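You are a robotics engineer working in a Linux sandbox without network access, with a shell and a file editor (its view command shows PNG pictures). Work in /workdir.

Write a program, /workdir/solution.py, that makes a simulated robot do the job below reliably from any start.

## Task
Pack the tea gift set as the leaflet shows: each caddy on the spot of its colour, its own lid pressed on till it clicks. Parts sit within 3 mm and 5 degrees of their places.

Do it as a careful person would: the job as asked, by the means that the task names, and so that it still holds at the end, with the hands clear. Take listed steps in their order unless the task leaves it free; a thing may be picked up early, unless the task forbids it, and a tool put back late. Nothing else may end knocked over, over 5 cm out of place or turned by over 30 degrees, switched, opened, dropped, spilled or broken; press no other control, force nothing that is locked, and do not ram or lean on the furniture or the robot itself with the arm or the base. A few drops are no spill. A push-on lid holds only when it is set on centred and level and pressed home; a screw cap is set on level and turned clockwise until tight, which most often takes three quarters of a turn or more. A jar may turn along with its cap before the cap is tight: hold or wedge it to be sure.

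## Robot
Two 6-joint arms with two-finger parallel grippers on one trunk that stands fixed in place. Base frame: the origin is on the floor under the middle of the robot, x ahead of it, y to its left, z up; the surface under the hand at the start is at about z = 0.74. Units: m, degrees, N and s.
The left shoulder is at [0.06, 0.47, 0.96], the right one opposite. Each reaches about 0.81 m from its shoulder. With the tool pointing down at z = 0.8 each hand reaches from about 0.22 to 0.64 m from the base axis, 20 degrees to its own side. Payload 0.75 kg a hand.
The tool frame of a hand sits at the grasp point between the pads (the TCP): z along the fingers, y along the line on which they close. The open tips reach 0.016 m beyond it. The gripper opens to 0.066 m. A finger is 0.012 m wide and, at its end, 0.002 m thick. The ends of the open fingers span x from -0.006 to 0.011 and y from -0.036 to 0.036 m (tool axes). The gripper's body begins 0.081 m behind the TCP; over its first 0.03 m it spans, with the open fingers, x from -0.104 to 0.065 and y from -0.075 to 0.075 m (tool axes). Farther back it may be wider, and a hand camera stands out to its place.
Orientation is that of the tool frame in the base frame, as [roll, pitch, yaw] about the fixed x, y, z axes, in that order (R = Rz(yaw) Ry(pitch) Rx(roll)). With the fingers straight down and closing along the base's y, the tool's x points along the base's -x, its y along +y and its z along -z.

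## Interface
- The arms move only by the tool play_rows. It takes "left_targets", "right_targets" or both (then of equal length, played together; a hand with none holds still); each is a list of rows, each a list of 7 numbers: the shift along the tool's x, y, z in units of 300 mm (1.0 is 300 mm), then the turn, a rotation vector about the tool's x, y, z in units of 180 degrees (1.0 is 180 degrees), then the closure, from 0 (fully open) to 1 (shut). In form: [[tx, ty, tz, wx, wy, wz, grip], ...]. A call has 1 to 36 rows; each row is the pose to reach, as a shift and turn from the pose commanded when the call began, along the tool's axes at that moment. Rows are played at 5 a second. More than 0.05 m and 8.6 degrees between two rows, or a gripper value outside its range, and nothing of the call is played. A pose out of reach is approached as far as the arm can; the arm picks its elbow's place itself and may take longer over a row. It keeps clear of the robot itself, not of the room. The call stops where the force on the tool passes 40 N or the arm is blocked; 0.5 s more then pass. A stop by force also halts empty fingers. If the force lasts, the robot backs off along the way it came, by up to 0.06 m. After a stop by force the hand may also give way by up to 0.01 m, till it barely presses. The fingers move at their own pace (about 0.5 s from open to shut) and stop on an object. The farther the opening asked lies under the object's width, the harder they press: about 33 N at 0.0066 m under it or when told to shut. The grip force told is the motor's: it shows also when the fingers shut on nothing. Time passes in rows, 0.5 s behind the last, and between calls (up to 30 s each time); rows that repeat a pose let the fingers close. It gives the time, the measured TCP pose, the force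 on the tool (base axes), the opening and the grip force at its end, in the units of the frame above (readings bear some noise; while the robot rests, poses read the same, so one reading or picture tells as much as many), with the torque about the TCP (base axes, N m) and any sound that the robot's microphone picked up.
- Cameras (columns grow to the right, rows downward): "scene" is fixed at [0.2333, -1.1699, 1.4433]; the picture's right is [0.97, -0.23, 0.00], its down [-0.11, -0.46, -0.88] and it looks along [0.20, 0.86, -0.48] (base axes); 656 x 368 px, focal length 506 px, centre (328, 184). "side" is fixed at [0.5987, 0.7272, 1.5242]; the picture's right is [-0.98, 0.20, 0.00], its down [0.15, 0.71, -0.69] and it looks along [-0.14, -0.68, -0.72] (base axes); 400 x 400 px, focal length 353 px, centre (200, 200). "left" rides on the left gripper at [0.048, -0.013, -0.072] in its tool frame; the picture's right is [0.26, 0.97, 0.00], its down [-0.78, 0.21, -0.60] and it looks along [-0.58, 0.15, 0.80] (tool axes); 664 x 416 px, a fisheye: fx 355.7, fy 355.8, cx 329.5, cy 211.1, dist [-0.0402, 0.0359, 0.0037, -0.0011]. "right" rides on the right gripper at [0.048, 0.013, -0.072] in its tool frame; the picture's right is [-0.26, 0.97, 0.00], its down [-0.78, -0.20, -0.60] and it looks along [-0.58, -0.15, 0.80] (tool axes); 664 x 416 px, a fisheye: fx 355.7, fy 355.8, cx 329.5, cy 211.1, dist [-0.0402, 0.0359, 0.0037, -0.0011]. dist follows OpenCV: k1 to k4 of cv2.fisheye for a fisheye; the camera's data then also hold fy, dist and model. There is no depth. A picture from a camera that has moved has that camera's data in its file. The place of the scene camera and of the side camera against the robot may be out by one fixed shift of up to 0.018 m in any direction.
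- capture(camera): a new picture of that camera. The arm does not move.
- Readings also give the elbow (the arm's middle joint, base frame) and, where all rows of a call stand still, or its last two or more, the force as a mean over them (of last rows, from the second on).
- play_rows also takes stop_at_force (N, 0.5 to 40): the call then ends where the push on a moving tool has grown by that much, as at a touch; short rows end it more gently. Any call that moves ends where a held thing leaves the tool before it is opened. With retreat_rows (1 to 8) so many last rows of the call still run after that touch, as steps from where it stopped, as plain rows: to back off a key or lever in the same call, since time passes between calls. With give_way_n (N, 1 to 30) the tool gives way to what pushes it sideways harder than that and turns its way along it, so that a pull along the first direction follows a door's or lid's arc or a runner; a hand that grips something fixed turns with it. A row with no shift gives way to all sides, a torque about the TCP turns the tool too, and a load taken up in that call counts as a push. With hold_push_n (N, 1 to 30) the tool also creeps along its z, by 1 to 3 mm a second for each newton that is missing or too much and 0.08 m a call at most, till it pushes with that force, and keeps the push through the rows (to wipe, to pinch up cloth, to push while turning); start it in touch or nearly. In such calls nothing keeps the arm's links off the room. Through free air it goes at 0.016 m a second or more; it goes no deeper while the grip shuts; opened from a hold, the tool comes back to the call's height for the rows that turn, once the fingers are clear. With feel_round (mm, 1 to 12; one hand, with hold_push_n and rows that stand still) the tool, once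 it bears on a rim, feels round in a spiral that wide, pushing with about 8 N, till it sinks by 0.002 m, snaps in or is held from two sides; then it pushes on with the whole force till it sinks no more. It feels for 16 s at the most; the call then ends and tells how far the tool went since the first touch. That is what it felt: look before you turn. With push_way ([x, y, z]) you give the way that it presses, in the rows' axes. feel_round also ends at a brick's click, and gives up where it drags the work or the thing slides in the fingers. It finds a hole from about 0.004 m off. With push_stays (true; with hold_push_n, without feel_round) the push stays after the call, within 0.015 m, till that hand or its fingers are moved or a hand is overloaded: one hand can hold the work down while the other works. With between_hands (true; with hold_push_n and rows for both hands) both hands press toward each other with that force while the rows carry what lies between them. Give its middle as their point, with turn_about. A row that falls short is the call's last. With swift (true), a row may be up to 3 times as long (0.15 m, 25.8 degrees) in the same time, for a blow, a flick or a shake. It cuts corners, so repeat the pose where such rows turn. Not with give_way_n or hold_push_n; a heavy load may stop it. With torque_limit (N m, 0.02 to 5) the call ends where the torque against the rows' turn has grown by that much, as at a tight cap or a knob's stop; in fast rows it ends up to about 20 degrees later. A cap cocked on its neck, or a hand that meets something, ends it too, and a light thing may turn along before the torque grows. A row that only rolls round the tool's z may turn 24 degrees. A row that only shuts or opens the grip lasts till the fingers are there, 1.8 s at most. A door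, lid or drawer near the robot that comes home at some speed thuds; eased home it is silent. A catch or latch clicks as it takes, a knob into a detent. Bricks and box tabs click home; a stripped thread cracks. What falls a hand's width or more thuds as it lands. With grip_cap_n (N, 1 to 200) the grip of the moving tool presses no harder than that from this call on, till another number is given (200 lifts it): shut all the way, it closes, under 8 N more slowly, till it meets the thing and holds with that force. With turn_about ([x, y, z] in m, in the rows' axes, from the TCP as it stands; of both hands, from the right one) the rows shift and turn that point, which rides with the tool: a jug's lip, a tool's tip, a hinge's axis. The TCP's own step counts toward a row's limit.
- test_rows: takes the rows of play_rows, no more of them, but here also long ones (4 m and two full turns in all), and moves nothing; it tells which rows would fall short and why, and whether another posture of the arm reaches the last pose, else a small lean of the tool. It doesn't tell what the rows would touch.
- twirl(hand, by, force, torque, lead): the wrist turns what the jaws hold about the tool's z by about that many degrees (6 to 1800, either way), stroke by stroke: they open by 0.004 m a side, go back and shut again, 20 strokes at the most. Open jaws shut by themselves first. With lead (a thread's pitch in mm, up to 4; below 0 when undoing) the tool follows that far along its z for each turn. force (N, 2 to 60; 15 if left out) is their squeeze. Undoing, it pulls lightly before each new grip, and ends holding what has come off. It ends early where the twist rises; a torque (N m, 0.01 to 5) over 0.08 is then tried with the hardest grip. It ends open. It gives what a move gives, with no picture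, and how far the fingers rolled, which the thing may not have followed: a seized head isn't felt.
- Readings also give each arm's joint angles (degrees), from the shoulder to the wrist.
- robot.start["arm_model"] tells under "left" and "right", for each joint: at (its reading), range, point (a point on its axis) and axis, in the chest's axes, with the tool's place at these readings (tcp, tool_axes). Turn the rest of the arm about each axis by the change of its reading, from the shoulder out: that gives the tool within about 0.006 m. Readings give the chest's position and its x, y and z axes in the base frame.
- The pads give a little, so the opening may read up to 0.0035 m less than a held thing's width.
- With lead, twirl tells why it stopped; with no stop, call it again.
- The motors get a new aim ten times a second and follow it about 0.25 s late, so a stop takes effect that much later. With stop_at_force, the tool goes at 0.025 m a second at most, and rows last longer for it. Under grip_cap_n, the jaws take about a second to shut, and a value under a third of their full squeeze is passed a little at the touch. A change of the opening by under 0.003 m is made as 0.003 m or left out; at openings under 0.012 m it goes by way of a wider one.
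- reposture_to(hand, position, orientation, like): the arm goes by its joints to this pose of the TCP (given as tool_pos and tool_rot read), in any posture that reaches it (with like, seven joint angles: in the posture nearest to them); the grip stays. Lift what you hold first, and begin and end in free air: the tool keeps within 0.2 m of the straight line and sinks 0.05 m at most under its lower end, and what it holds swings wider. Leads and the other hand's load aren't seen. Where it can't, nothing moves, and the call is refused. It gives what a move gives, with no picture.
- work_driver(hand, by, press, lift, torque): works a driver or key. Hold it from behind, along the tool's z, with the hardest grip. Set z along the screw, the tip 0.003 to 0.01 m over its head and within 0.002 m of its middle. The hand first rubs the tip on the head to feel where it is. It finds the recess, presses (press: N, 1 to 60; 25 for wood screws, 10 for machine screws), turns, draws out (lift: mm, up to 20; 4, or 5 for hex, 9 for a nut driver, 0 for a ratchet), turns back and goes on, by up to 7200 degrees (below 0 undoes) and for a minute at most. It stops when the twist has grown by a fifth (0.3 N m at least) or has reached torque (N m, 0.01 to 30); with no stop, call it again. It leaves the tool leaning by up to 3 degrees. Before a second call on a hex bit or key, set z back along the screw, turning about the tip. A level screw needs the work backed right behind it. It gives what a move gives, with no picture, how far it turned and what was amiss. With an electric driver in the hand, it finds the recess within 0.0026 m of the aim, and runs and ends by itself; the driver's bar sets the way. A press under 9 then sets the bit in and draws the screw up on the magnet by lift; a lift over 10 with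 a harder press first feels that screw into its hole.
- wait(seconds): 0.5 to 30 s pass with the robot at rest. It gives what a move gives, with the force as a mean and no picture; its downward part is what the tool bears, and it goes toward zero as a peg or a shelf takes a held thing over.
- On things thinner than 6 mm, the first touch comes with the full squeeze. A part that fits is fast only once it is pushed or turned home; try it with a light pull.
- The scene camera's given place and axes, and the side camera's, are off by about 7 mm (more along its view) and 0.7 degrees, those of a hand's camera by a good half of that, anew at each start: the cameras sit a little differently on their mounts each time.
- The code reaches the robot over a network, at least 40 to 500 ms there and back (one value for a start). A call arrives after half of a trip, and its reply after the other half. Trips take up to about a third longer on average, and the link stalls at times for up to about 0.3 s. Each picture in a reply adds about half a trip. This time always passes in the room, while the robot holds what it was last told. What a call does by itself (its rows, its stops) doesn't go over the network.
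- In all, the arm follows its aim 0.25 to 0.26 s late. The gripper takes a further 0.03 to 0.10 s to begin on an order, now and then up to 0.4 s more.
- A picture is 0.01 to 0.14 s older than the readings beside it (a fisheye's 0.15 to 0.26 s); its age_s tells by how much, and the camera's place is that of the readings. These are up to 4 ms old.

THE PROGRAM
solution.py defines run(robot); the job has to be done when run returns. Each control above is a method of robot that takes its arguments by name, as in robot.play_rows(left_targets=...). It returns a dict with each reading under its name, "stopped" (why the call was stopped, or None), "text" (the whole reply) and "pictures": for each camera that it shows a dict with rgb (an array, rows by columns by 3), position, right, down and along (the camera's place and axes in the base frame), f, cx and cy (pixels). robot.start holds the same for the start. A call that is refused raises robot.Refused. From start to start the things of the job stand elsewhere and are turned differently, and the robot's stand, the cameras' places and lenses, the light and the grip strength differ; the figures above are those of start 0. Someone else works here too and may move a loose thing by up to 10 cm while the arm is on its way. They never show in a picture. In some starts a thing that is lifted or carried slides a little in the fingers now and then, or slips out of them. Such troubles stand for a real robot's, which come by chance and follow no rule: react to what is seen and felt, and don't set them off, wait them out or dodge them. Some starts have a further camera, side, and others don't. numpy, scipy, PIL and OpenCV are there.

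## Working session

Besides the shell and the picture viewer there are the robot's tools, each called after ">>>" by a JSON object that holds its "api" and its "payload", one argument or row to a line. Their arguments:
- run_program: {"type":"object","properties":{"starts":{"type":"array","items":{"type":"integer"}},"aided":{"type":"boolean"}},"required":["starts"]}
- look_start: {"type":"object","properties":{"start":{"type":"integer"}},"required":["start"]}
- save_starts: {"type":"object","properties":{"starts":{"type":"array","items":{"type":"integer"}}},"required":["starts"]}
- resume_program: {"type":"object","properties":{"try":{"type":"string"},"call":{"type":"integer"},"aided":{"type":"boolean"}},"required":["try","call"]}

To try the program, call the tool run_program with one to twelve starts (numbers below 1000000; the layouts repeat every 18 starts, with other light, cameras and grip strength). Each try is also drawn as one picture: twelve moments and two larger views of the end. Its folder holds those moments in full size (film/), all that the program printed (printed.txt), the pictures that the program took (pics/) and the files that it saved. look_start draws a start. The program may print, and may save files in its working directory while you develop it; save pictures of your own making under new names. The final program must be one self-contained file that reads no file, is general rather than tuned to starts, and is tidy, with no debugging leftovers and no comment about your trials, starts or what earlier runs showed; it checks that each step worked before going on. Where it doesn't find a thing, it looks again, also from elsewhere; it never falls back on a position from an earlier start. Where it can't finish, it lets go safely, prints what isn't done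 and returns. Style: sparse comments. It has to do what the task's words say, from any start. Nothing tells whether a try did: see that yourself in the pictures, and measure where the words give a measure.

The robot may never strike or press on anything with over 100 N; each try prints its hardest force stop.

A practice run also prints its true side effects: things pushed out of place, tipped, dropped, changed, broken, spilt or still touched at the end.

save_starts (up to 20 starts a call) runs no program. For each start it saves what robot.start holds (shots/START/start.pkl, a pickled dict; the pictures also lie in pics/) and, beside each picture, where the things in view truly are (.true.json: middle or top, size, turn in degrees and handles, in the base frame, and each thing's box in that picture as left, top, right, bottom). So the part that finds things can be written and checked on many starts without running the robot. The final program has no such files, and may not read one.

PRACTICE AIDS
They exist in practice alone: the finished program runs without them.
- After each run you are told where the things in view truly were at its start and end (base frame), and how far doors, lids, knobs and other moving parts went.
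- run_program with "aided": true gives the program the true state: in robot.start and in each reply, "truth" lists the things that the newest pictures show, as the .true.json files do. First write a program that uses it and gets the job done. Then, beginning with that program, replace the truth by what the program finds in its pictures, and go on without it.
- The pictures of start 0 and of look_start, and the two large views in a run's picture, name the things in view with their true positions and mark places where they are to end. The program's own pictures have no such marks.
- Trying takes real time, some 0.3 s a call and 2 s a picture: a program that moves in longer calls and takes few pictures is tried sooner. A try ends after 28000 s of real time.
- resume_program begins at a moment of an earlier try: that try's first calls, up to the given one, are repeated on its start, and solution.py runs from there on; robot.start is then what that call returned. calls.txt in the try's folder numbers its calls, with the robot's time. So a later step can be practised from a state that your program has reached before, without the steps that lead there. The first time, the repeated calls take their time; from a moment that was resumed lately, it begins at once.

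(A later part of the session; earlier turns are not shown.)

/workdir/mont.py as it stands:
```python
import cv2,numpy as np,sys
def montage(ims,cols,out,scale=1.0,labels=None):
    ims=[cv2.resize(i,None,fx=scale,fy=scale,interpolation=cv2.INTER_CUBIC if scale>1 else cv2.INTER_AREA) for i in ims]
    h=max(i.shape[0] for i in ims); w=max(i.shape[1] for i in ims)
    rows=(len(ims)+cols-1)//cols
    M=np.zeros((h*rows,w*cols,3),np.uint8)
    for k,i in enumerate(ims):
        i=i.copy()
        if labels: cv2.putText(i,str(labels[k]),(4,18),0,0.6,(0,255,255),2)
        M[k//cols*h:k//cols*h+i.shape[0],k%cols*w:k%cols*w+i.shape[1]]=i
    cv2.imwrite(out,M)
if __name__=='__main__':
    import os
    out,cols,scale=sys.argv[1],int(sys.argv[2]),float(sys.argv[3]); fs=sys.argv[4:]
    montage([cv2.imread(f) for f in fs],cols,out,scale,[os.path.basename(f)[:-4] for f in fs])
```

View /workdir/v/a.png

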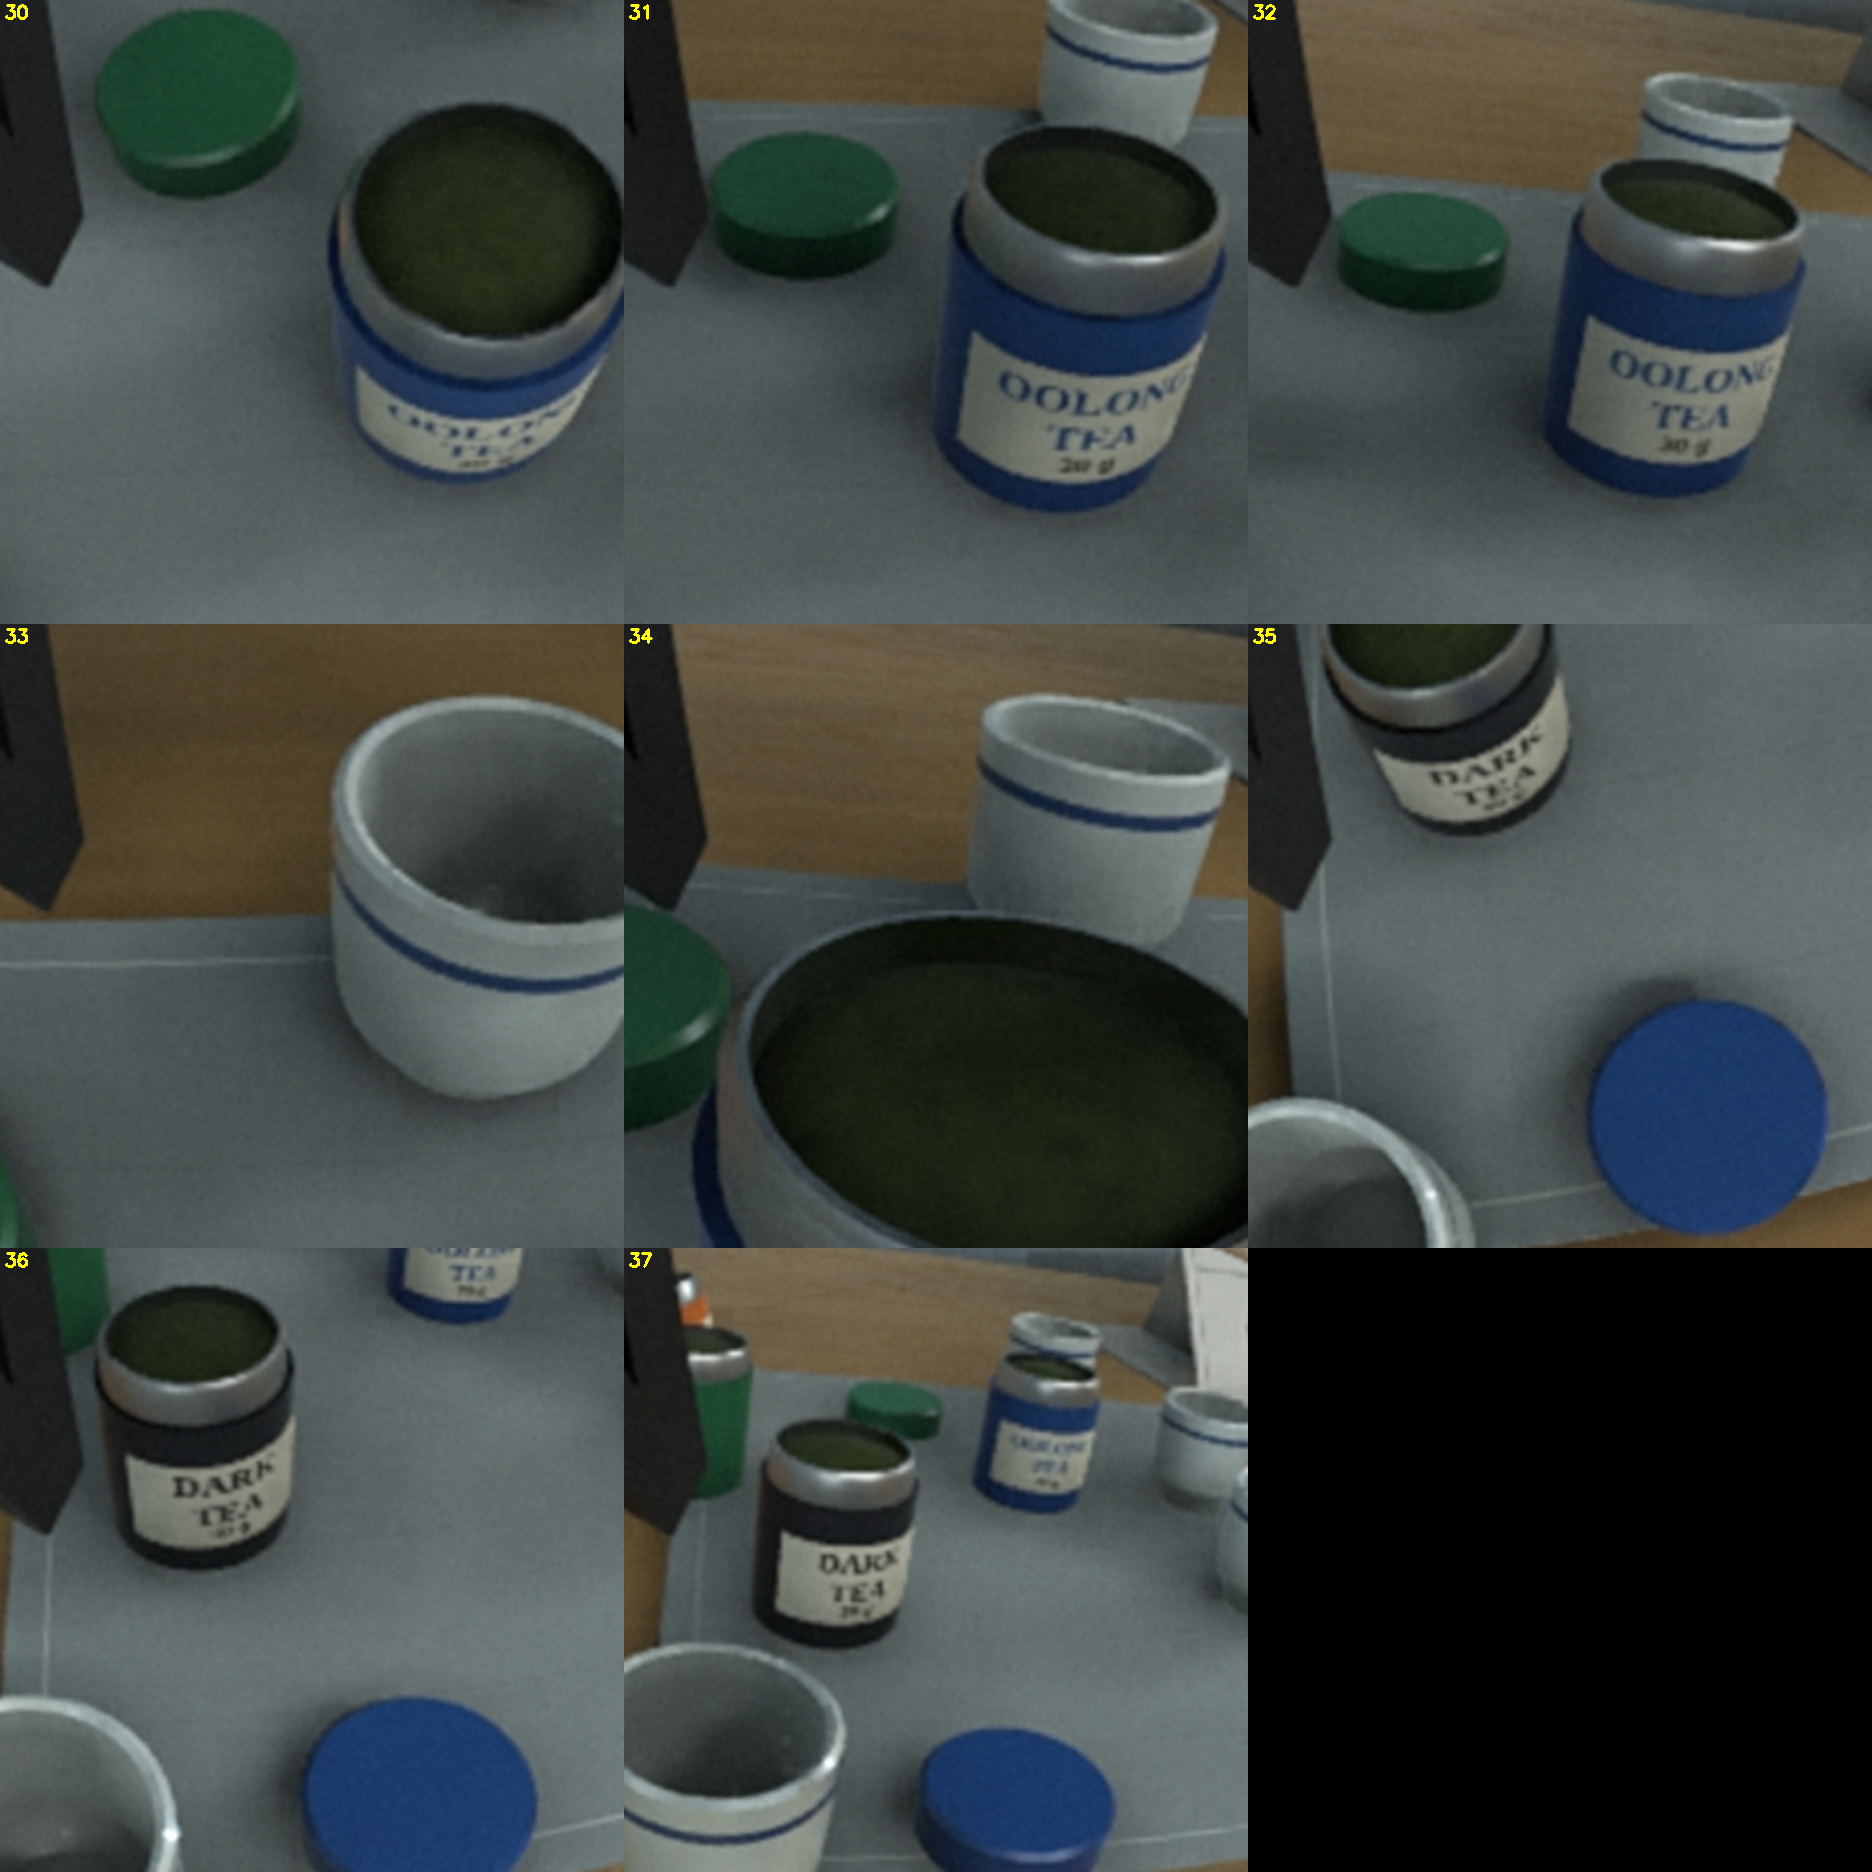

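View /workdir/v/b.png

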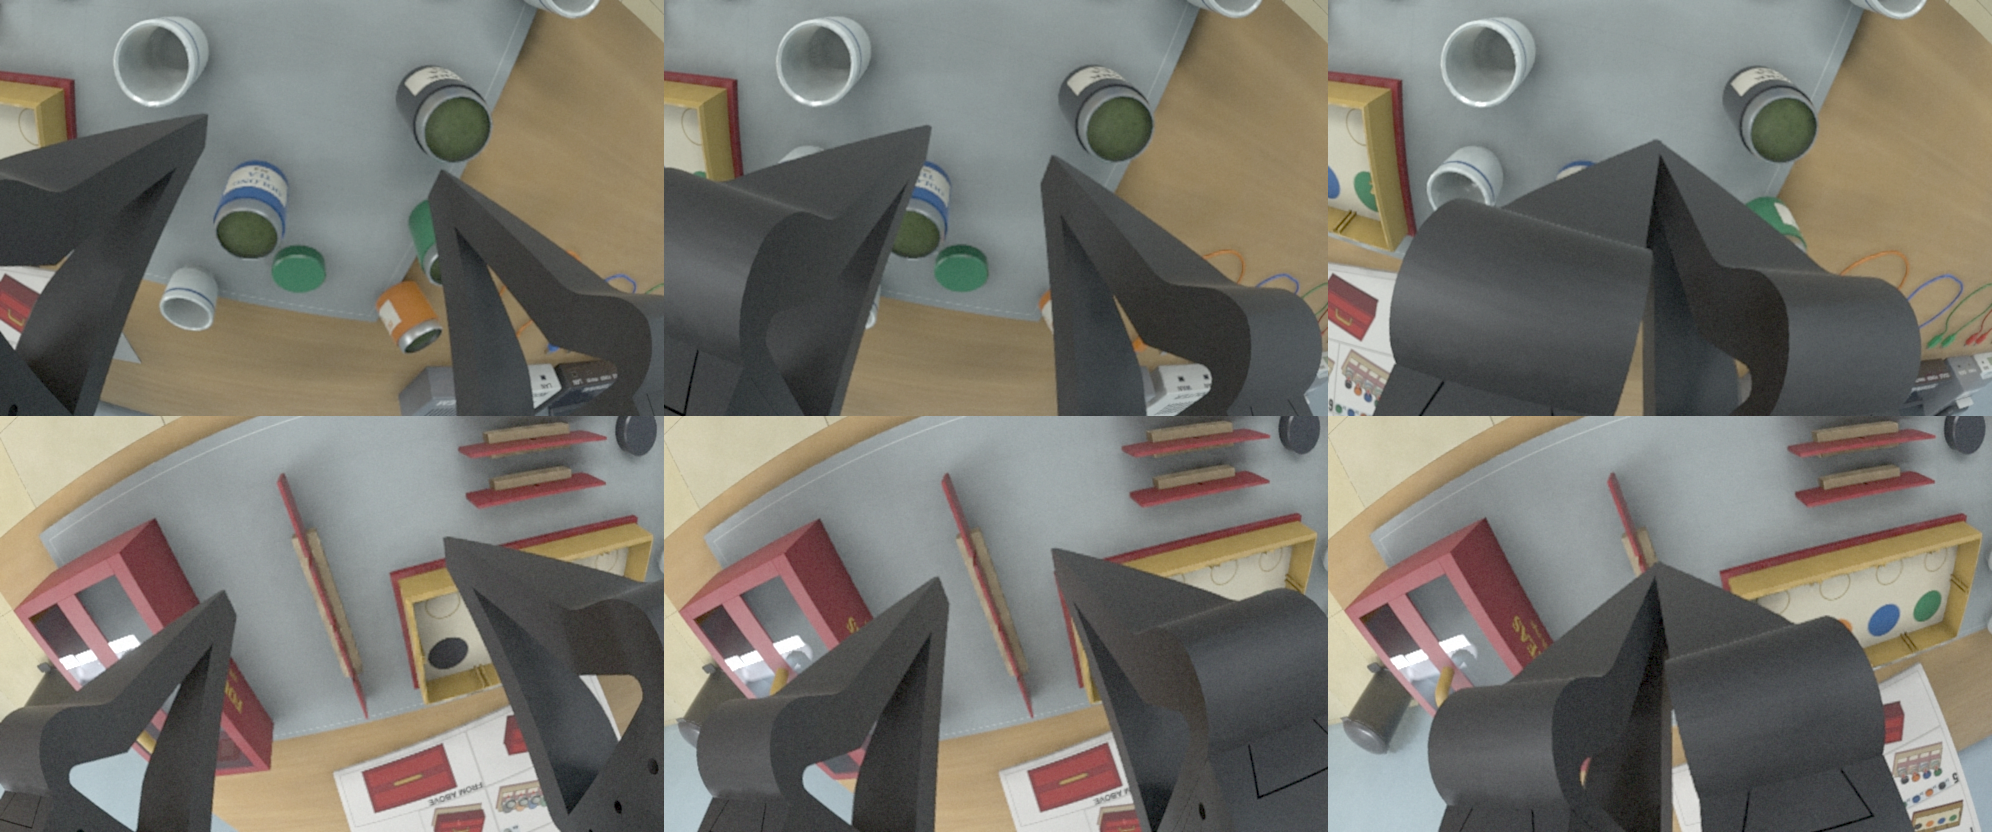

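```bash
cd /workdir; python3 - <<'E'
import pickle,numpy as np,cv2
from mont import montage
L=pickle.load(open('runs/003_start0/log.pkl','rb'))
ims=[];lab=[]
for i,d in enumerate(L):
    if d['tag']=='tray':
        ims.append(list(d['pictures'].values())[0]['rgb'][:,:,::-1]); lab.append(i)
montage(ims[:24],5,'v/a.png',0.6,lab)
E
```

```text
(no output)
```

View /workdir/v/a.png

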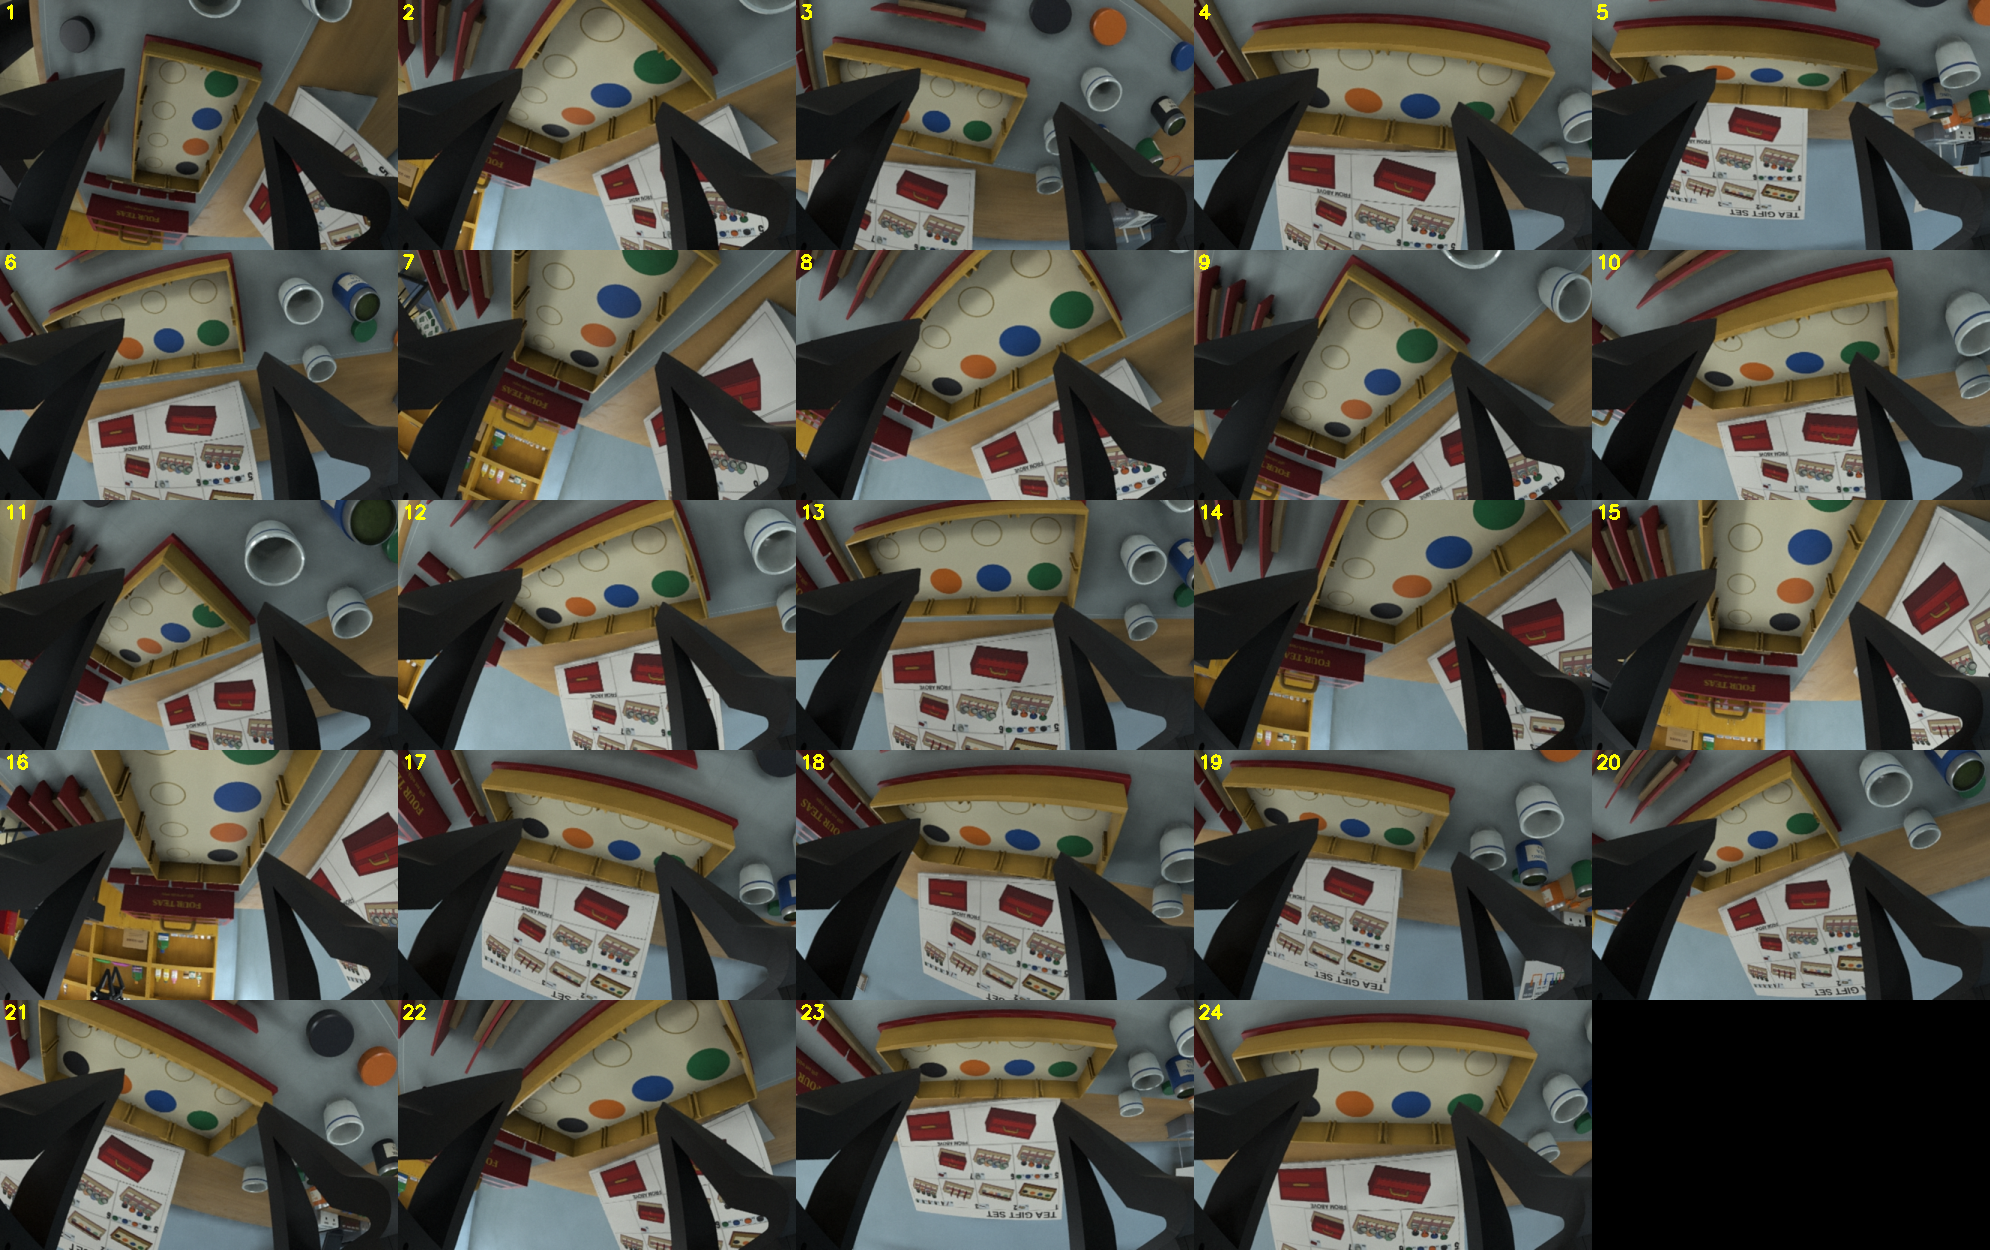

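```bash
cd /workdir; mkdir -p src; cat > src/a_geom.py <<'E'
"""Packs the tea gift set: dividers, caddies, lids, cups, cover."""
import itertools
import math

import cv2
import numpy as np
from scipy.spatial.transform import Rotation

MM = 0.001
DEG = math.pi / 180
TABLE_Z = 0.740
MAT_Z = 0.749
UP = np.array([0.0, 0.0, 1.0])


# ---------------------------------------------------------------- geometry

def rot(vector):
    return Rotation.from_rotvec(vector).as_matrix()


def rot_x(degrees):
    return rot([degrees * DEG, 0, 0])


def rot_y(degrees):
    return rot([0, degrees * DEG, 0])


def rot_z(degrees):
    return rot([0, 0, degrees * DEG])


def rotvec(R):
    return Rotation.from_matrix(R).as_rotvec()


def pose(position=(0, 0, 0), R=None):
    T = np.eye(4)
    T[:3, 3] = position
    if R is not None:
        T[:3, :3] = R
    return T


def inv(T):
    return pose(-T[:3, :3].T @ T[:3, 3], T[:3, :3].T)


def apply(T, points):
    return np.asarray(points, float) @ T[:3, :3].T + T[:3, 3]


def shifted(T, shift):
    return pose(T[:3, 3] + shift, T[:3, :3])


def nudged(T, step):
    """T after a shift and a turn about its own origin, both in the parent's axes."""
    return pose(T[:3, 3] + step[:3], rot(step[3:]) @ T[:3, :3])


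def gap(A, B):
    """The step that nudges B onto A."""
    return np.concatenate([A[:3, 3] - B[:3, 3], rotvec(A[:3, :3] @ B[:3, :3].T)])


def unit(v):
    v = np.asarray(v, float)
    return v / np.maximum(np.linalg.norm(v, axis=-1, keepdims=True), 1e-12)


def norm(v):
    return float(np.linalg.norm(v))


def angle(a, b):
    return math.acos(np.clip(unit(a) @ unit(b), -1, 1)) / DEG


def heading(v):
    return math.atan2(v[1], v[0]) / DEG


def swing(a, b):
    """The smallest rotation that takes direction a to direction b."""
    axis = np.cross(a, b)
    if norm(axis) < 1e-9:
        axis = np.cross(a, [0.6, 0.8, 0.1])
    return rot(unit(axis) * angle(a, b) * DEG)


def spread(x, y, z, roll, pitch, yaw):
    """A pose covariance from deviations in millimetres and degrees."""
    return np.diag(np.square([x * MM, y * MM, z * MM, roll * DEG, pitch * DEG, yaw * DEG]))


def turned(cov, R):
    both = np.kron(np.eye(2), R)
    return both @ cov @ both.T

E
cat > src/b_shape.py <<'E'

# ---------------------------------------------------------------- solid models

class Shape:
    """A union of convex prisms and upright cone sections, given in millimetres."""

    def __init__(self):
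        self.prisms, self.cones, self.lines, self.circles = [], [], [], []

    def prism(self, near, far, material, cap=None, edges=True):
        """A solid between two matching polygons; cap is the far face's material."""
        near, far = np.array(near, float) * MM, np.array(far, float) * MM
        inside = np.vstack([near, far]).mean(0)
        count = len(near)
        faces = [near, far] + [np.array([near[i - 1], near[i], far[i], far[i - 1]]) for i in range(count)]
        planes = []
        for k, face in enumerate(faces):
            normal = unit(np.cross(face, np.roll(face, -1, 0)).sum(0))
            normal *= np.sign(normal @ (face.mean(0) - inside))
            planes.append([*normal, normal @ face.mean(0), MATERIAL[cap if k == 1 and cap else material]])
        self.prisms.append((np.array(planes), np.vstack([near, far])))
        if edges:
            for i in range(count):
                self.lines += [(near[i - 1], near[i]), (far[i - 1], far[i]), (near[i], far[i])]
        return self

    def box(self, xs, ys, zs, material, top=None, edges=True):
        outline = [(xs[0], ys[0]), (xs[1], ys[0]), (xs[1], ys[1]), (xs[0], ys[1])]
        return self.prism([(*p, zs[0]) for p in outline], [(*p, zs[1]) for p in outline], material, top, edges)

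    def cone(self, zs, radii, material, top=None, bottom=None, at=(0, 0), rims=(0, 1)):
        self.cones.append([*np.multiply([*at, *zs, *radii], MM),
                           *(MATERIAL[m or material] for m in (material, top, bottom))])
        self.circles += [np.multiply([*at, zs[k], radii[k]], MM) for k in rims]
        return self

    def done(self, step):
        width = max([len(p) for p, _ in self.prisms], default=0)
        self.planes = np.array([np.resize(p, (width, 5)) for p, _ in self.prisms])
        self.cones = np.array(self.cones).reshape(-1, 9)
        self.step = step * MM
        points, tangents = [np.zeros((0, 3))], [np.zeros((0, 3))]
        for a, b in self.lines:
            count = int(norm(b - a) / self.step + 0.3)
            points.append(a + np.outer((np.arange(count) + 0.5) / max(count, 1), b - a))
            tangents.append(np.tile(unit(b - a), (count, 1)))
        for x, y, z, radius in self.circles:
            turn = np.linspace(0, 2 * np.pi, 48, endpoint=False)
            points.append(np.column_stack([x + radius * np.cos(turn), y + radius * np.sin(turn), z + 0 * turn]))
            tangents.append(np.column_stack([-np.sin(turn), np.cos(turn), 0 * turn]))
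        self.points, self.tangents = np.vstack(points), np.vstack(tangents)
        corners = [c for _, c in self.prisms]
        for x, y, z0, z1, r0, r1, *_ in self.cones:
            corners.append([[x - max(r0, r1), y - max(r0, r1), z0], [x + max(r0, r1), y + max(r0, r1), z1]])
        corners = np.vstack(corners)
        self.low, self.high = corners.min(0), corners.max(0)
        return self

    def outline(self, eye):
        """Edge samples with tangents, including the cones' silhouettes as seen from eye."""
        points, tangents = [self.points], [self.tangents]
        for x, y, z0, z1, r0, r1, *_ in self.cones:
            count = int((z1 - z0) / self.step + 0.5)
            reach = math.hypot(eye[0] - x, eye[1] - y)
            radius = r0 + (r1 - r0) * (eye[2] - z0) / (z1 - z0)
            if count == 0 or reach <= abs(radius):
                continue
            for sign in (-1, 1):
                turn = math.atan2(eye[1] - y, eye[0] - x) + sign * math.acos(radius / reach)
                a, b = (np.array([x + r * math.cos(turn), y + r * math.sin(turn), z]) for r, z in ((r0, z0), (r1, z1)))
                points.append(a + np.outer((np.arange(count) + 0.5) / count, b - a))
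                tangents.append(np.tile(unit(b - a), (count, 1)))
        return np.vstack(points), np.vstack(tangents)

    def cast(self, eye, rays):
        """Distance to the first hit along each ray, and the material there."""
        depth, material = np.full(len(rays), np.inf), np.zeros(len(rays), int)
        rays = np.where(np.abs(rays) < 1e-9, 1e-9, rays)
        a, b = (self.low - eye) / rays, (self.high - eye) / rays
        near = np.flatnonzero(np.maximum(np.minimum(a, b).max(1), 0) <= np.maximum(a, b).min(1))
        if len(near) == 0:
            return depth, material
        rays, hits, kinds = rays[near], [], []
        with np.errstate(divide="ignore", invalid="ignore"):
            if len(self.planes):
                slope = np.einsum("mkj,nj->kmn", self.planes[..., :3], rays, optimize=True)
                reach = (self.planes[..., 3] - self.planes[..., :3] @ eye).T[..., None] / slope
                enter = np.where(slope < 0, reach, -np.inf)
                first, leave = enter.max(0), np.where(slope > 0, reach, np.inf).min(0)
                hits.append(np.where((first <= leave) & (first > 0), first, np.inf))
                kinds.append(np.take_along_axis(self.planes[..., 4], enter.argmax(0), 1))
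            if len(self.cones):
                x, y, z0, z1, r0, r1, side, top, bottom = self.cones.T[..., None]
                ex, ey, slope = eye[0] - x, eye[1] - y, (r1 - r0) / (z1 - z0)
                radius = r0 + slope * (eye[2] - z0)
                dx, dy, dz = rays.T
                qa = dx * dx + dy * dy - (slope * dz) ** 2
                qb = ex * dx + ey * dy - radius * slope * dz
                t = (-qb - np.sqrt(qb * qb - qa * (ex * ex + ey * ey - radius * radius))) / qa
                z = eye[2] + t * dz
                hits.append(np.where((t > 0) & (z >= z0) & (z <= z1), t, np.inf))
                kinds.append(side + 0 * dz)
                for level, radius, kind in ((z1, r1, top), (z0, r0, bottom)):
                    t = (level - eye[2]) / dz
                    hits.append(np.where((t > 0) & (np.hypot(ex + t * dx, ey + t * dy) <= radius), t, np.inf))
                    kinds.append(kind + 0 * dz)
        hits, kinds = np.vstack(hits), np.vstack(kinds)
        first, each = hits.argmin(0), np.arange(len(near))
        depth[near], material[near] = hits[first, each], kinds[first, each]
        return depth, material

E
cat > dev.py <<'E'
import pickle,numpy as np,cv2,glob
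def load(*parts):
    ns={}
    exec(compile(''.join(open(f'/workdir/src/{p}.py').read() for p in parts),'src','exec'),ns); return ns
E
python3 - <<'E'
import pickle,numpy as np,cv2
from mont import montage
L=pickle.load(open('/workdir/runs/003_start0/log.pkl','rb'))
im=L[9]['pictures']['left']['rgb'][:,:,::-1]
a=cv2.resize(im[0:360,140:500],None,fx=4,fy=4,interpolation=cv2.INTER_CUBIC)
cv2.imwrite('/workdir/v/a.png',(255*(a/255.)**0.7).astype(np.uint8))
E
```

```text
(no output)
```

View /workdir/v/a.png

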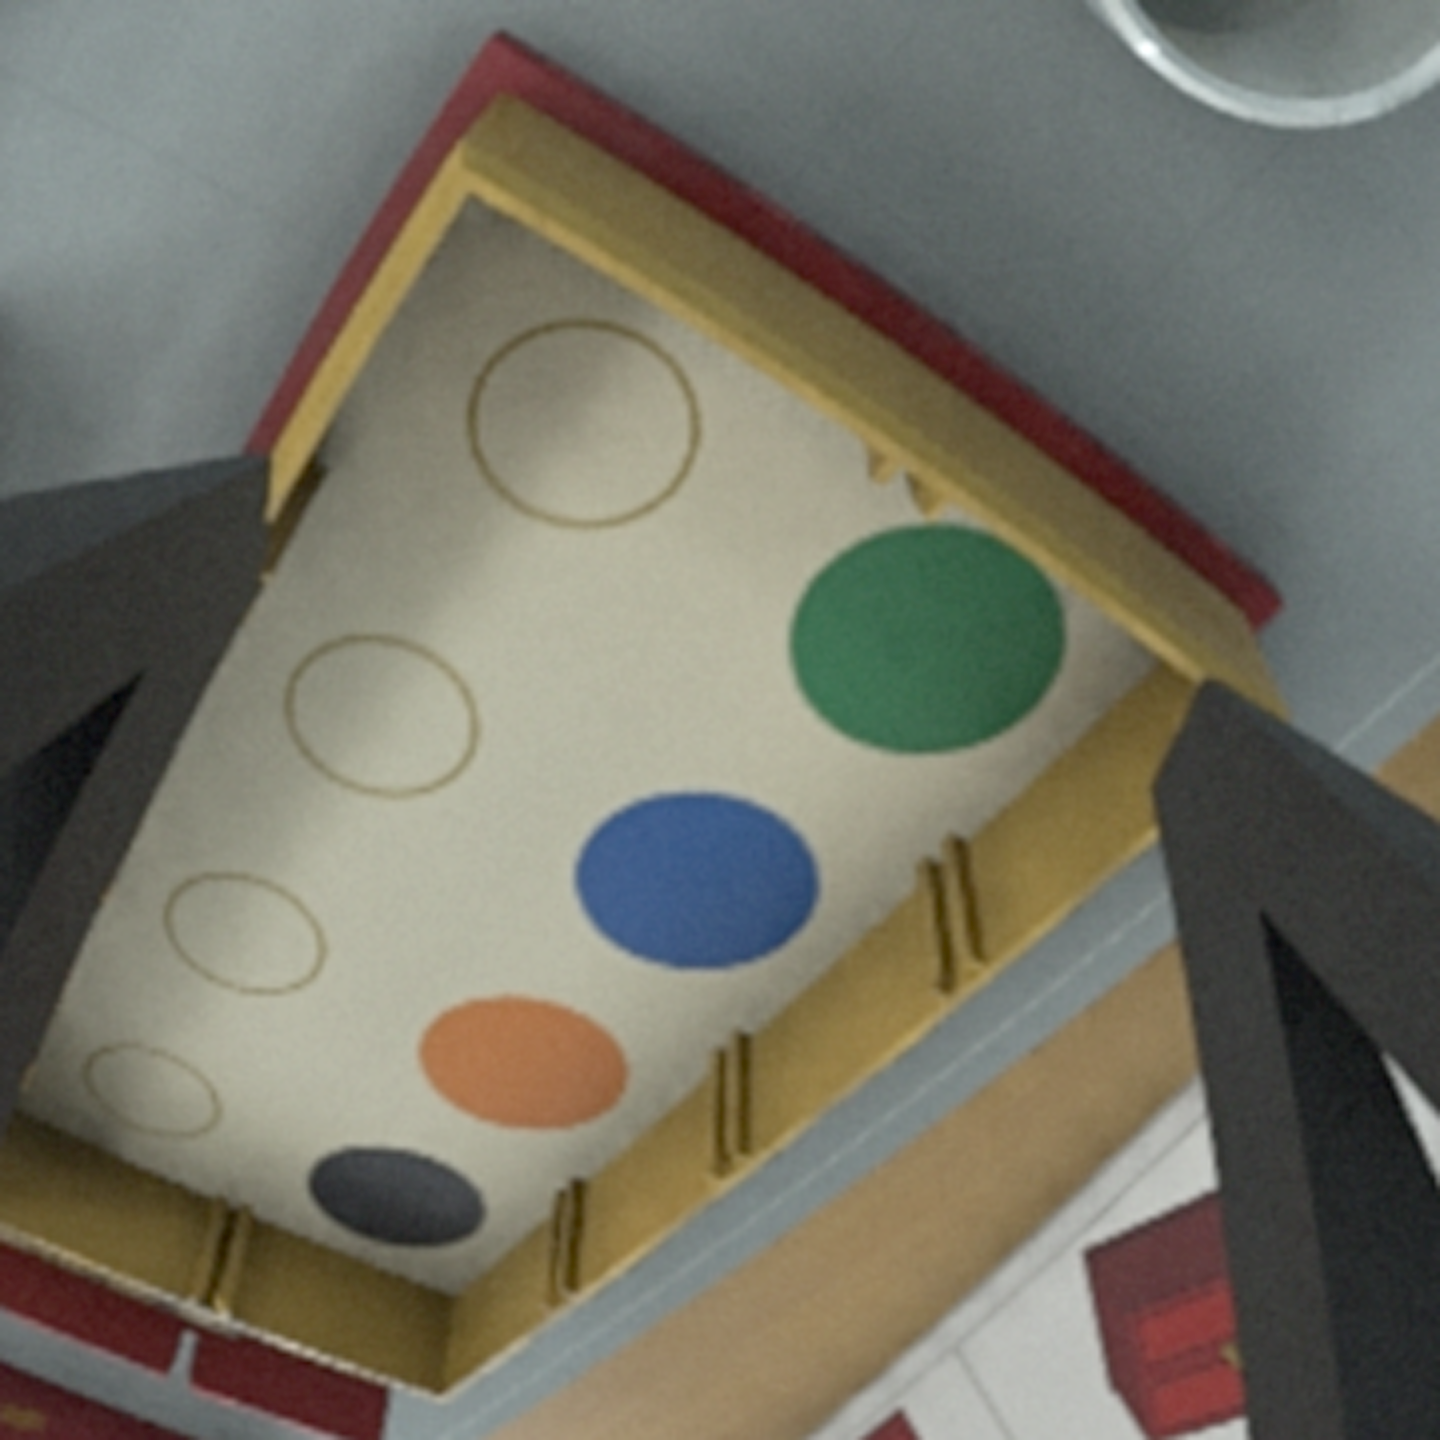

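```bash
cd /workdir; cat > src/c_vision.py <<'E'

# ---------------------------------------------------------------- pictures and model fitting

def tones(rgb):
    """Log brightness and two log colour ratios."""
    v = np.log(np.maximum(rgb, 0) + 10.0)
    return np.stack([v.mean(-1), v[..., 0] - v[..., 1], v[..., 2] - (v[..., 0] + v[..., 1]) / 2], -1)


MATERIAL = {name: k for k, name in enumerate(PALETTE)}
TONE = tones(np.array([p[:3] for p in PALETTE.values()], float))
TONE_WIDTH = np.array([p[3:] for p in PALETTE.values()], float)


def misfit(tone, material):
    return np.square((tone - TONE[material]) / TONE_WIDTH[material]).sum(-1)


class Frame:
    """A pose within a parent frame, with its covariance and perhaps a solid shape."""

    def __init__(self, T, parent=None, shape=None, cov=None):
        self.T, self.parent, self.shape, self.cov = T, parent, shape, cov

    @property
    def world(self):
        return self.T if self.parent is None else self.parent.world @ self.T

    def within(self, other):
        return self is other or (self.parent is not None and self.parent.within(other))


class View:
    """One fisheye picture and the frame of the camera that took it."""

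    def __init__(self, picture, frame, gain=(1, 1, 1)):
        self.frame = frame
        self.focal = np.array([picture["f"], picture.get("fy", picture["f"])])
        self.centre = np.array([picture["cx"], picture["cy"]]) - 0.5
        self.dist = np.asarray(picture.get("dist", np.zeros(4)), float)
        self.raw = np.asarray(picture["rgb"])
        self.size = np.array(self.raw.shape[1::-1])
        self.balance(gain)

    def balance(self, gain):
        self.gain = np.asarray(gain, float)
        self.rgb = cv2.GaussianBlur(self.raw.astype(np.float32), (0, 0), 0.6) * self.gain.astype(np.float32)

    def _bent(self, theta):
        return theta * np.polyval([*self.dist[::-1], 1], theta * theta)

    def project(self, points):
        T = self.frame.world
        local = (points - T[:3, 3]) @ T[:3, :3]
        off = np.maximum(np.hypot(local[..., 0], local[..., 1]), 1e-9)
        theta = np.minimum(np.arctan2(off, local[..., 2]), 1.4)
        return local[..., :2] * (self._bent(theta) / off)[..., None] * self.focal + self.centre

    def rays(self, pixels):
        flat = (pixels - self.centre) / self.focal
        bent = np.maximum(np.hypot(flat[..., 0], flat[..., 1]), 1e-9)
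        table = np.linspace(0, 1.4, 400)
        theta = np.interp(bent, self._bent(table), table)
        local = np.concatenate([flat * (np.sin(theta) / bent)[..., None], np.cos(theta)[..., None]], -1)
        return local @ self.frame.world[:3, :3].T

    @property
    def eye(self):
        return self.frame.world[:3, 3]

    def inside(self, pixels, margin=2):
        return np.all((pixels >= margin) & (pixels <= self.size - 1 - margin), -1)

    def sample(self, pixels, image=None):
        image = self.rgb if image is None else image
        flat = pixels.reshape(-1, 2).astype(np.float32)
        padded = np.vstack([flat, np.zeros((512 - len(flat) % 512, 2), np.float32)]).reshape(-1, 512, 2)
        values = cv2.remap(image, padded, None, cv2.INTER_LINEAR, borderMode=cv2.BORDER_REPLICATE)
        return values.reshape(-1, *image.shape[2:])[:len(flat)].reshape(pixels.shape[:-1] + image.shape[2:])

    def cast(self, rays, scene):
        """Depth, material and index of the body that each ray meets first."""
        depth = np.full(len(rays), np.inf)
        material, owner = np.zeros(len(rays), int), np.full(len(rays), -1)
        for k, body in enumerate(scene):
            T = body.world
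            d, m = body.shape.cast((self.eye - T[:3, 3]) @ T[:3, :3], rays @ T[:3, :3])
            nearer = d < depth
            depth[nearer], material[nearer], owner[nearer] = d[nearer], m[nearer], k
        return depth, material, owner


class Edges:
    """The colour edges of one body that a view should show, and where they were found."""

    def __init__(self, view, body, scene, reach):
        self.view, self.body = view, body
        T = body.world
        points, tangents = body.shape.outline(apply(inv(T), view.eye))
        world = apply(T, points)
        pixels = view.project(world)
        keep = np.flatnonzero(view.inside(pixels, 5))
        distance = np.linalg.norm(world[keep] - view.eye, axis=1)
        keep = keep[view.cast(unit(world[keep] - view.eye), scene)[0] > distance - 1.5 * MM]
        along = view.project(world[keep] + MM * tangents[keep] @ T[:3, :3].T) - pixels[keep]
        normals = unit(along)[:, ::-1] * [1, -1]
        probes = pixels[keep, None] + np.array([-2.6, -0.7, 0.7, 2.6])[:, None] * normals[:, None]
        sides = view.cast(view.rays(probes.reshape(-1, 2)), scene)[1].reshape(-1, 4)
        clean = (sides[:, 0] == sides[:, 1]) & (sides[:, 2] == sides[:, 3]) & (sides[:, 1] != sides[:, 2])
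        clean &= (sides != MATERIAL["hidden"]).all(1) & (np.linalg.norm(along, axis=1) > 0.15)
        cells = np.column_stack([np.round(pixels[keep] / 4), sides[:, 1:3].min(1), sides[:, 1:3].max(1)])[clean]
        chosen = np.flatnonzero(clean)[np.unique(cells, axis=0, return_index=True)[1]]
        self.points, self.pixels = points[keep][chosen], pixels[keep][chosen]
        self.normals, self.sides = normals[chosen], sides[chosen, 1:3]
        self.expected = len(chosen)
        self._search(int(reach))

    def _search(self, reach):
        steps = np.arange(-reach - 3, reach + 4, dtype=float)
        line = self.pixels[:, None] + steps[:, None] * self.normals[:, None]
        across = self.normals[:, None, ::-1] * [1.3, -1.3]
        rgb = sum(self.view.sample(line + k * across) for k in (-1, 0, 1)) / 3
        tone = tones(rgb)
        before, after = (tone[:, :-6] + tone[:, 1:-5]) / 2, (tone[:, 6:] + tone[:, 5:-1]) / 2
        first, second = self.sides[:, :1], self.sides[:, 1:]
        cost = misfit(before, first) + misfit(after, second)
        swapped = misfit(before, second) + misfit(after, first)
        slope = np.linalg.norm(rgb[:, 2:] - rgb[:, :-2], axis=2)
        low, mid, high = slope[:, 1:-3], slope[:, 2:-2], slope[:, 3:-1]
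        contrast = np.linalg.norm((after - before) * [1, 1.5, 1.5], axis=2)
        good = (mid >= low) & (mid > high) & (mid > 5) & (contrast > 0.1) & (cost < 22) & (cost < swapped + 1)
        good &= self.view.inside(line[:, 3:-3], 3)
        score = cost - 8 * np.minimum(contrast, 0.6) + 4 * np.square(steps[3:-3] / reach)
        best = np.where(good, score, np.inf).argmin(1) if len(good) else np.zeros(0, int)
        each = np.arange(len(best))
        low, mid, high = low[each, best], mid[each, best], high[each, best]
        self.offsets = steps[3:-3][best] + 0.5 * (high - low) / np.maximum(2 * mid - low - high, 1e-6)
        self.found = good[each, best]

    def residuals(self):
        """Pixel residuals, their gradients by the world points, and those points."""
        world = apply(self.body.world, self.points[self.found])
        moved = self.view.project(world + np.vstack([np.zeros(3), 1e-5 * np.eye(3)])[:, None])
        along = ((moved - self.pixels[self.found]) * self.normals[self.found]).sum(2)
        return along[0] - self.offsets[self.found], (along[1:] - along[0]).T / 1e-5, world

    def matched(self, within=1.5):
        return int((np.abs(self.residuals()[0]) < within).sum())


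def fit(views, scene, bodies, free, reaches=(8, 4, 3)):
    """Moves the free frames, within their covariances, till the bodies' edges match the views.

    Returns the edges and the information that they and the priors hold about the free frames.
    """
    start = [frame.T for frame in free]
    prior = np.zeros((6 * len(free),) * 2)
    for k, frame in enumerate(free):
        prior[6 * k:6 * k + 6, 6 * k:6 * k + 6] = np.linalg.inv(frame.cov)
    for reach in reaches:
        edges = [Edges(view, body, scene, reach) for view in views for body in bodies]
        for width in np.geomspace(reach / 2, max(0.6, reach / 8), 5):
            info = prior.copy()
            pull = prior @ np.concatenate([gap(T, frame.T) for T, frame in zip(start, free)])
            for edge in edges:
                if not edge.found.any():
                    continue
                residual, gradient, world = edge.residuals()
                J = np.zeros((len(residual), len(pull)))
                for k, frame in enumerate(free):
                    sign = edge.body.within(frame) - edge.view.frame.within(frame)
                    if sign:
                        R = np.eye(3) if frame.parent is None else frame.parent.world[:3, :3]
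                        lever = np.cross(world - frame.world[:3, 3], gradient)
                        J[:, 6 * k:6 * k + 6] = sign * np.hstack([gradient @ R, lever @ R])
                weight = 1 / np.square(1 + np.square(residual / (2 * width))) / (0.5 + len(residual) / 60)
                info += (J.T * weight) @ J
                pull -= J.T @ (weight * residual)
            for frame, step in zip(free, np.linalg.solve(info, pull).reshape(-1, 6)):
                frame.T = nudged(frame.T, step)
    return edges, info

E
cat > src/p0_palette.py <<'E'

# Usual colour of each surface, and how far its three tones may stray.
PALETTE = {
    "any": (90, 90, 90, 9.0, 9.0, 9.0),
    "hidden": (30, 30, 30, 9.0, 9.0, 9.0),
    "finger": (30, 30, 30, 0.35, 0.08, 0.10),
    "mat": (100, 105, 108, 0.30, 0.07, 0.08),
    "table": (125, 90, 50, 0.30, 0.09, 0.15),
    "holder": (105, 85, 58, 0.35, 0.08, 0.12),
    "cream": (160, 155, 135, 0.35, 0.07, 0.10),
    "gold": (130, 102, 35, 0.35, 0.09, 0.22),
    "red": (88, 20, 27, 0.35, 0.25, 0.16),
    "green": (25, 78, 45, 0.35, 0.20, 0.15),
    "blue": (25, 53, 120, 0.35, 0.18, 0.22),
    "orange": (160, 76, 30, 0.35, 0.16, 0.22),
    "black": (32, 32, 37, 0.35, 0.08, 0.10),
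    "china": (150, 155, 156, 0.28, 0.07, 0.08),
    "stripe": (45, 62, 105, 0.35, 0.14, 0.22),
    "tin": (100, 102, 104, 0.50, 0.12, 0.15),
    "tea": (32, 38, 20, 0.35, 0.12, 0.20),
}

E
cat > cal0.py <<'E'
from dev import *
globals().update(load('a_geom','p0_palette','b_shape','c_vision'))
from mont import montage
np.set_printoptions(precision=4,suppress=True,linewidth=200)
def campose(p): 
    R=np.column_stack([p['right'],p['down'],p['along']]); u,_,v=np.linalg.svd(R); return pose(p['position'],u@v)
TP=dict(bx=74,by=140,bz=4,ox=69.5,oy=135.5,ix=66,iy=132,wz=36,ch=2.5,cz=5,fz=5,sx=33,p=66,sr=20,rx=33,rr=16.5)
def tray(P):
    g=type('o',(),P); s=Shape()
    s.box((-g.bx,g.bx),(-g.by,g.by),(0,g.bz),'red')
    s.box((-g.ix,g.ix),(-g.iy,g.iy),(g.bz,g.fz),'cream')
    for sg in(-1,1):
        prof=[(0,g.bz),(1,g.bz),(1,g.wz-g.cz),(2,g.wz),(0,g.wz)]
        X=[g.ix,g.ox,g.ox-g.ch]; Y=[g.iy,g.oy,g.oy-g.ch]
        s.prism([(sg*X[k],-Y[k],z) for k,z in prof],[(sg*X[k],Y[k],z) for k,z in prof],'gold')
        s.prism([(-X[k],sg*Y[k],z) for k,z in prof],[(X[k],sg*Y[k],z) for k,z in prof],'gold')
        s.box((-6,6),sorted((sg*g.iy,sg*(g.iy-6))),(g.fz,g.wz),'hidden',edges=False)
        for k in(-1,0,1): s.box(sorted((sg*g.ix,sg*(g.ix-6))),(k*g.p-6,k*g.p+6),(g.fz,g.wz),'hidden',edges=False)
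    for k,c in enumerate(('black','orange','blue','green')):
        s.cone((g.fz,g.fz+.05),(g.sr,g.sr),c,at=(g.sx,(k-1.5)*g.p),rims=(1,))
    return s.done(6)
def draw(view,edges,scale=2,gamma=0.75):
    im=cv2.resize((255*(view.raw[:,:,::-1]/255.)**gamma).astype(np.uint8),None,fx=scale,fy=scale,interpolation=cv2.INTER_CUBIC)
    for e in edges:
        if e.view is not view or not len(e.points): continue
        px=view.project(apply(e.body.world,e.points)); ok=np.zeros(len(px),int)
        ok[e.found]=1+(np.abs(e.residuals()[0])<1.5)
        for p,o in zip(px,ok): cv2.circle(im,tuple(np.round(((p+.5)*scale-.5)*16).astype(int)),int(10*scale),[(0,0,255),(0,255,255),(0,255,0)][o],-1,cv2.LINE_AA,4)
    return im
def spots(view):
    t=tones(view.rgb); out={}
    for c in('green','blue','orange','black'):
        m=(misfit(t,MATERIAL[c])<12).astype(np.uint8); cream=(misfit(t,MATERIAL['cream'])<12)
        n,lab,st,ce=cv2.connectedComponentsWithStats(m)
        for i in range(1,n):
            if st[i,4]<80: continue
            mm=(lab==i).astype(np.uint8); ring=cv2.dilate(mm,np.ones((9,9)))-cv2.dilate(mm,np.ones((5,5)))
            if cream[ring>0].mean()>0.85 and st[i,1]>2: out.setdefault(c,[]).append(ce[i])
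    return out
E
python3 - <<'E'
from cal0 import *
L=pickle.load(open('runs/003_start0/log.pkl','rb'))
T=Frame(pose((0.525,-0.02,MAT_Z)),shape=tray(TP))
ims=[]
import time
for i in (1,9,11,12,8,22):
    d=L[i]; p=list(d['pictures'].values())[0]
    cam=Frame(campose(p),cov=spread(20,20,20,4,4,4)); v=View(p,cam)
    T0=cam.T
    t=time.time()
    e,info=fit([v],[T],[T],[cam],(30,20,12,6,3))
    print(i,gap(cam.T,T0)*[1e3,1e3,1e3,57.3,57.3,57.3],e[0].expected,e[0].matched(),time.time()-t)
    ims.append(draw(v,e,1.5))
montage(ims,2,'v/a.png')
E
```

```text
1 [-11.2657  -1.7094  -6.6504   1.6194   0.7748   1.8492] 355 222 0.1416323184967041
9 [-12.5017  -1.0186  -8.3885   1.531   -0.0042   1.7578] 423 174 0.12965917587280273
11 [-12.2278  -2.5603  -8.5247   1.4725   0.8303   1.1726] 370 217 0.10713815689086914
12 [-10.885   -0.0211 -12.9622   0.6153   0.3848   0.9805] 433 262 0.11104416847229004
8 [-7.0561 -0.7152 -7.6256  1.3219  1.1034  1.1165] 414 177 0.10822200775146484
22 [-11.5365  -2.0153  -7.5175   0.9948   0.8435   1.3011] 400 231 0.10928940773010254
```

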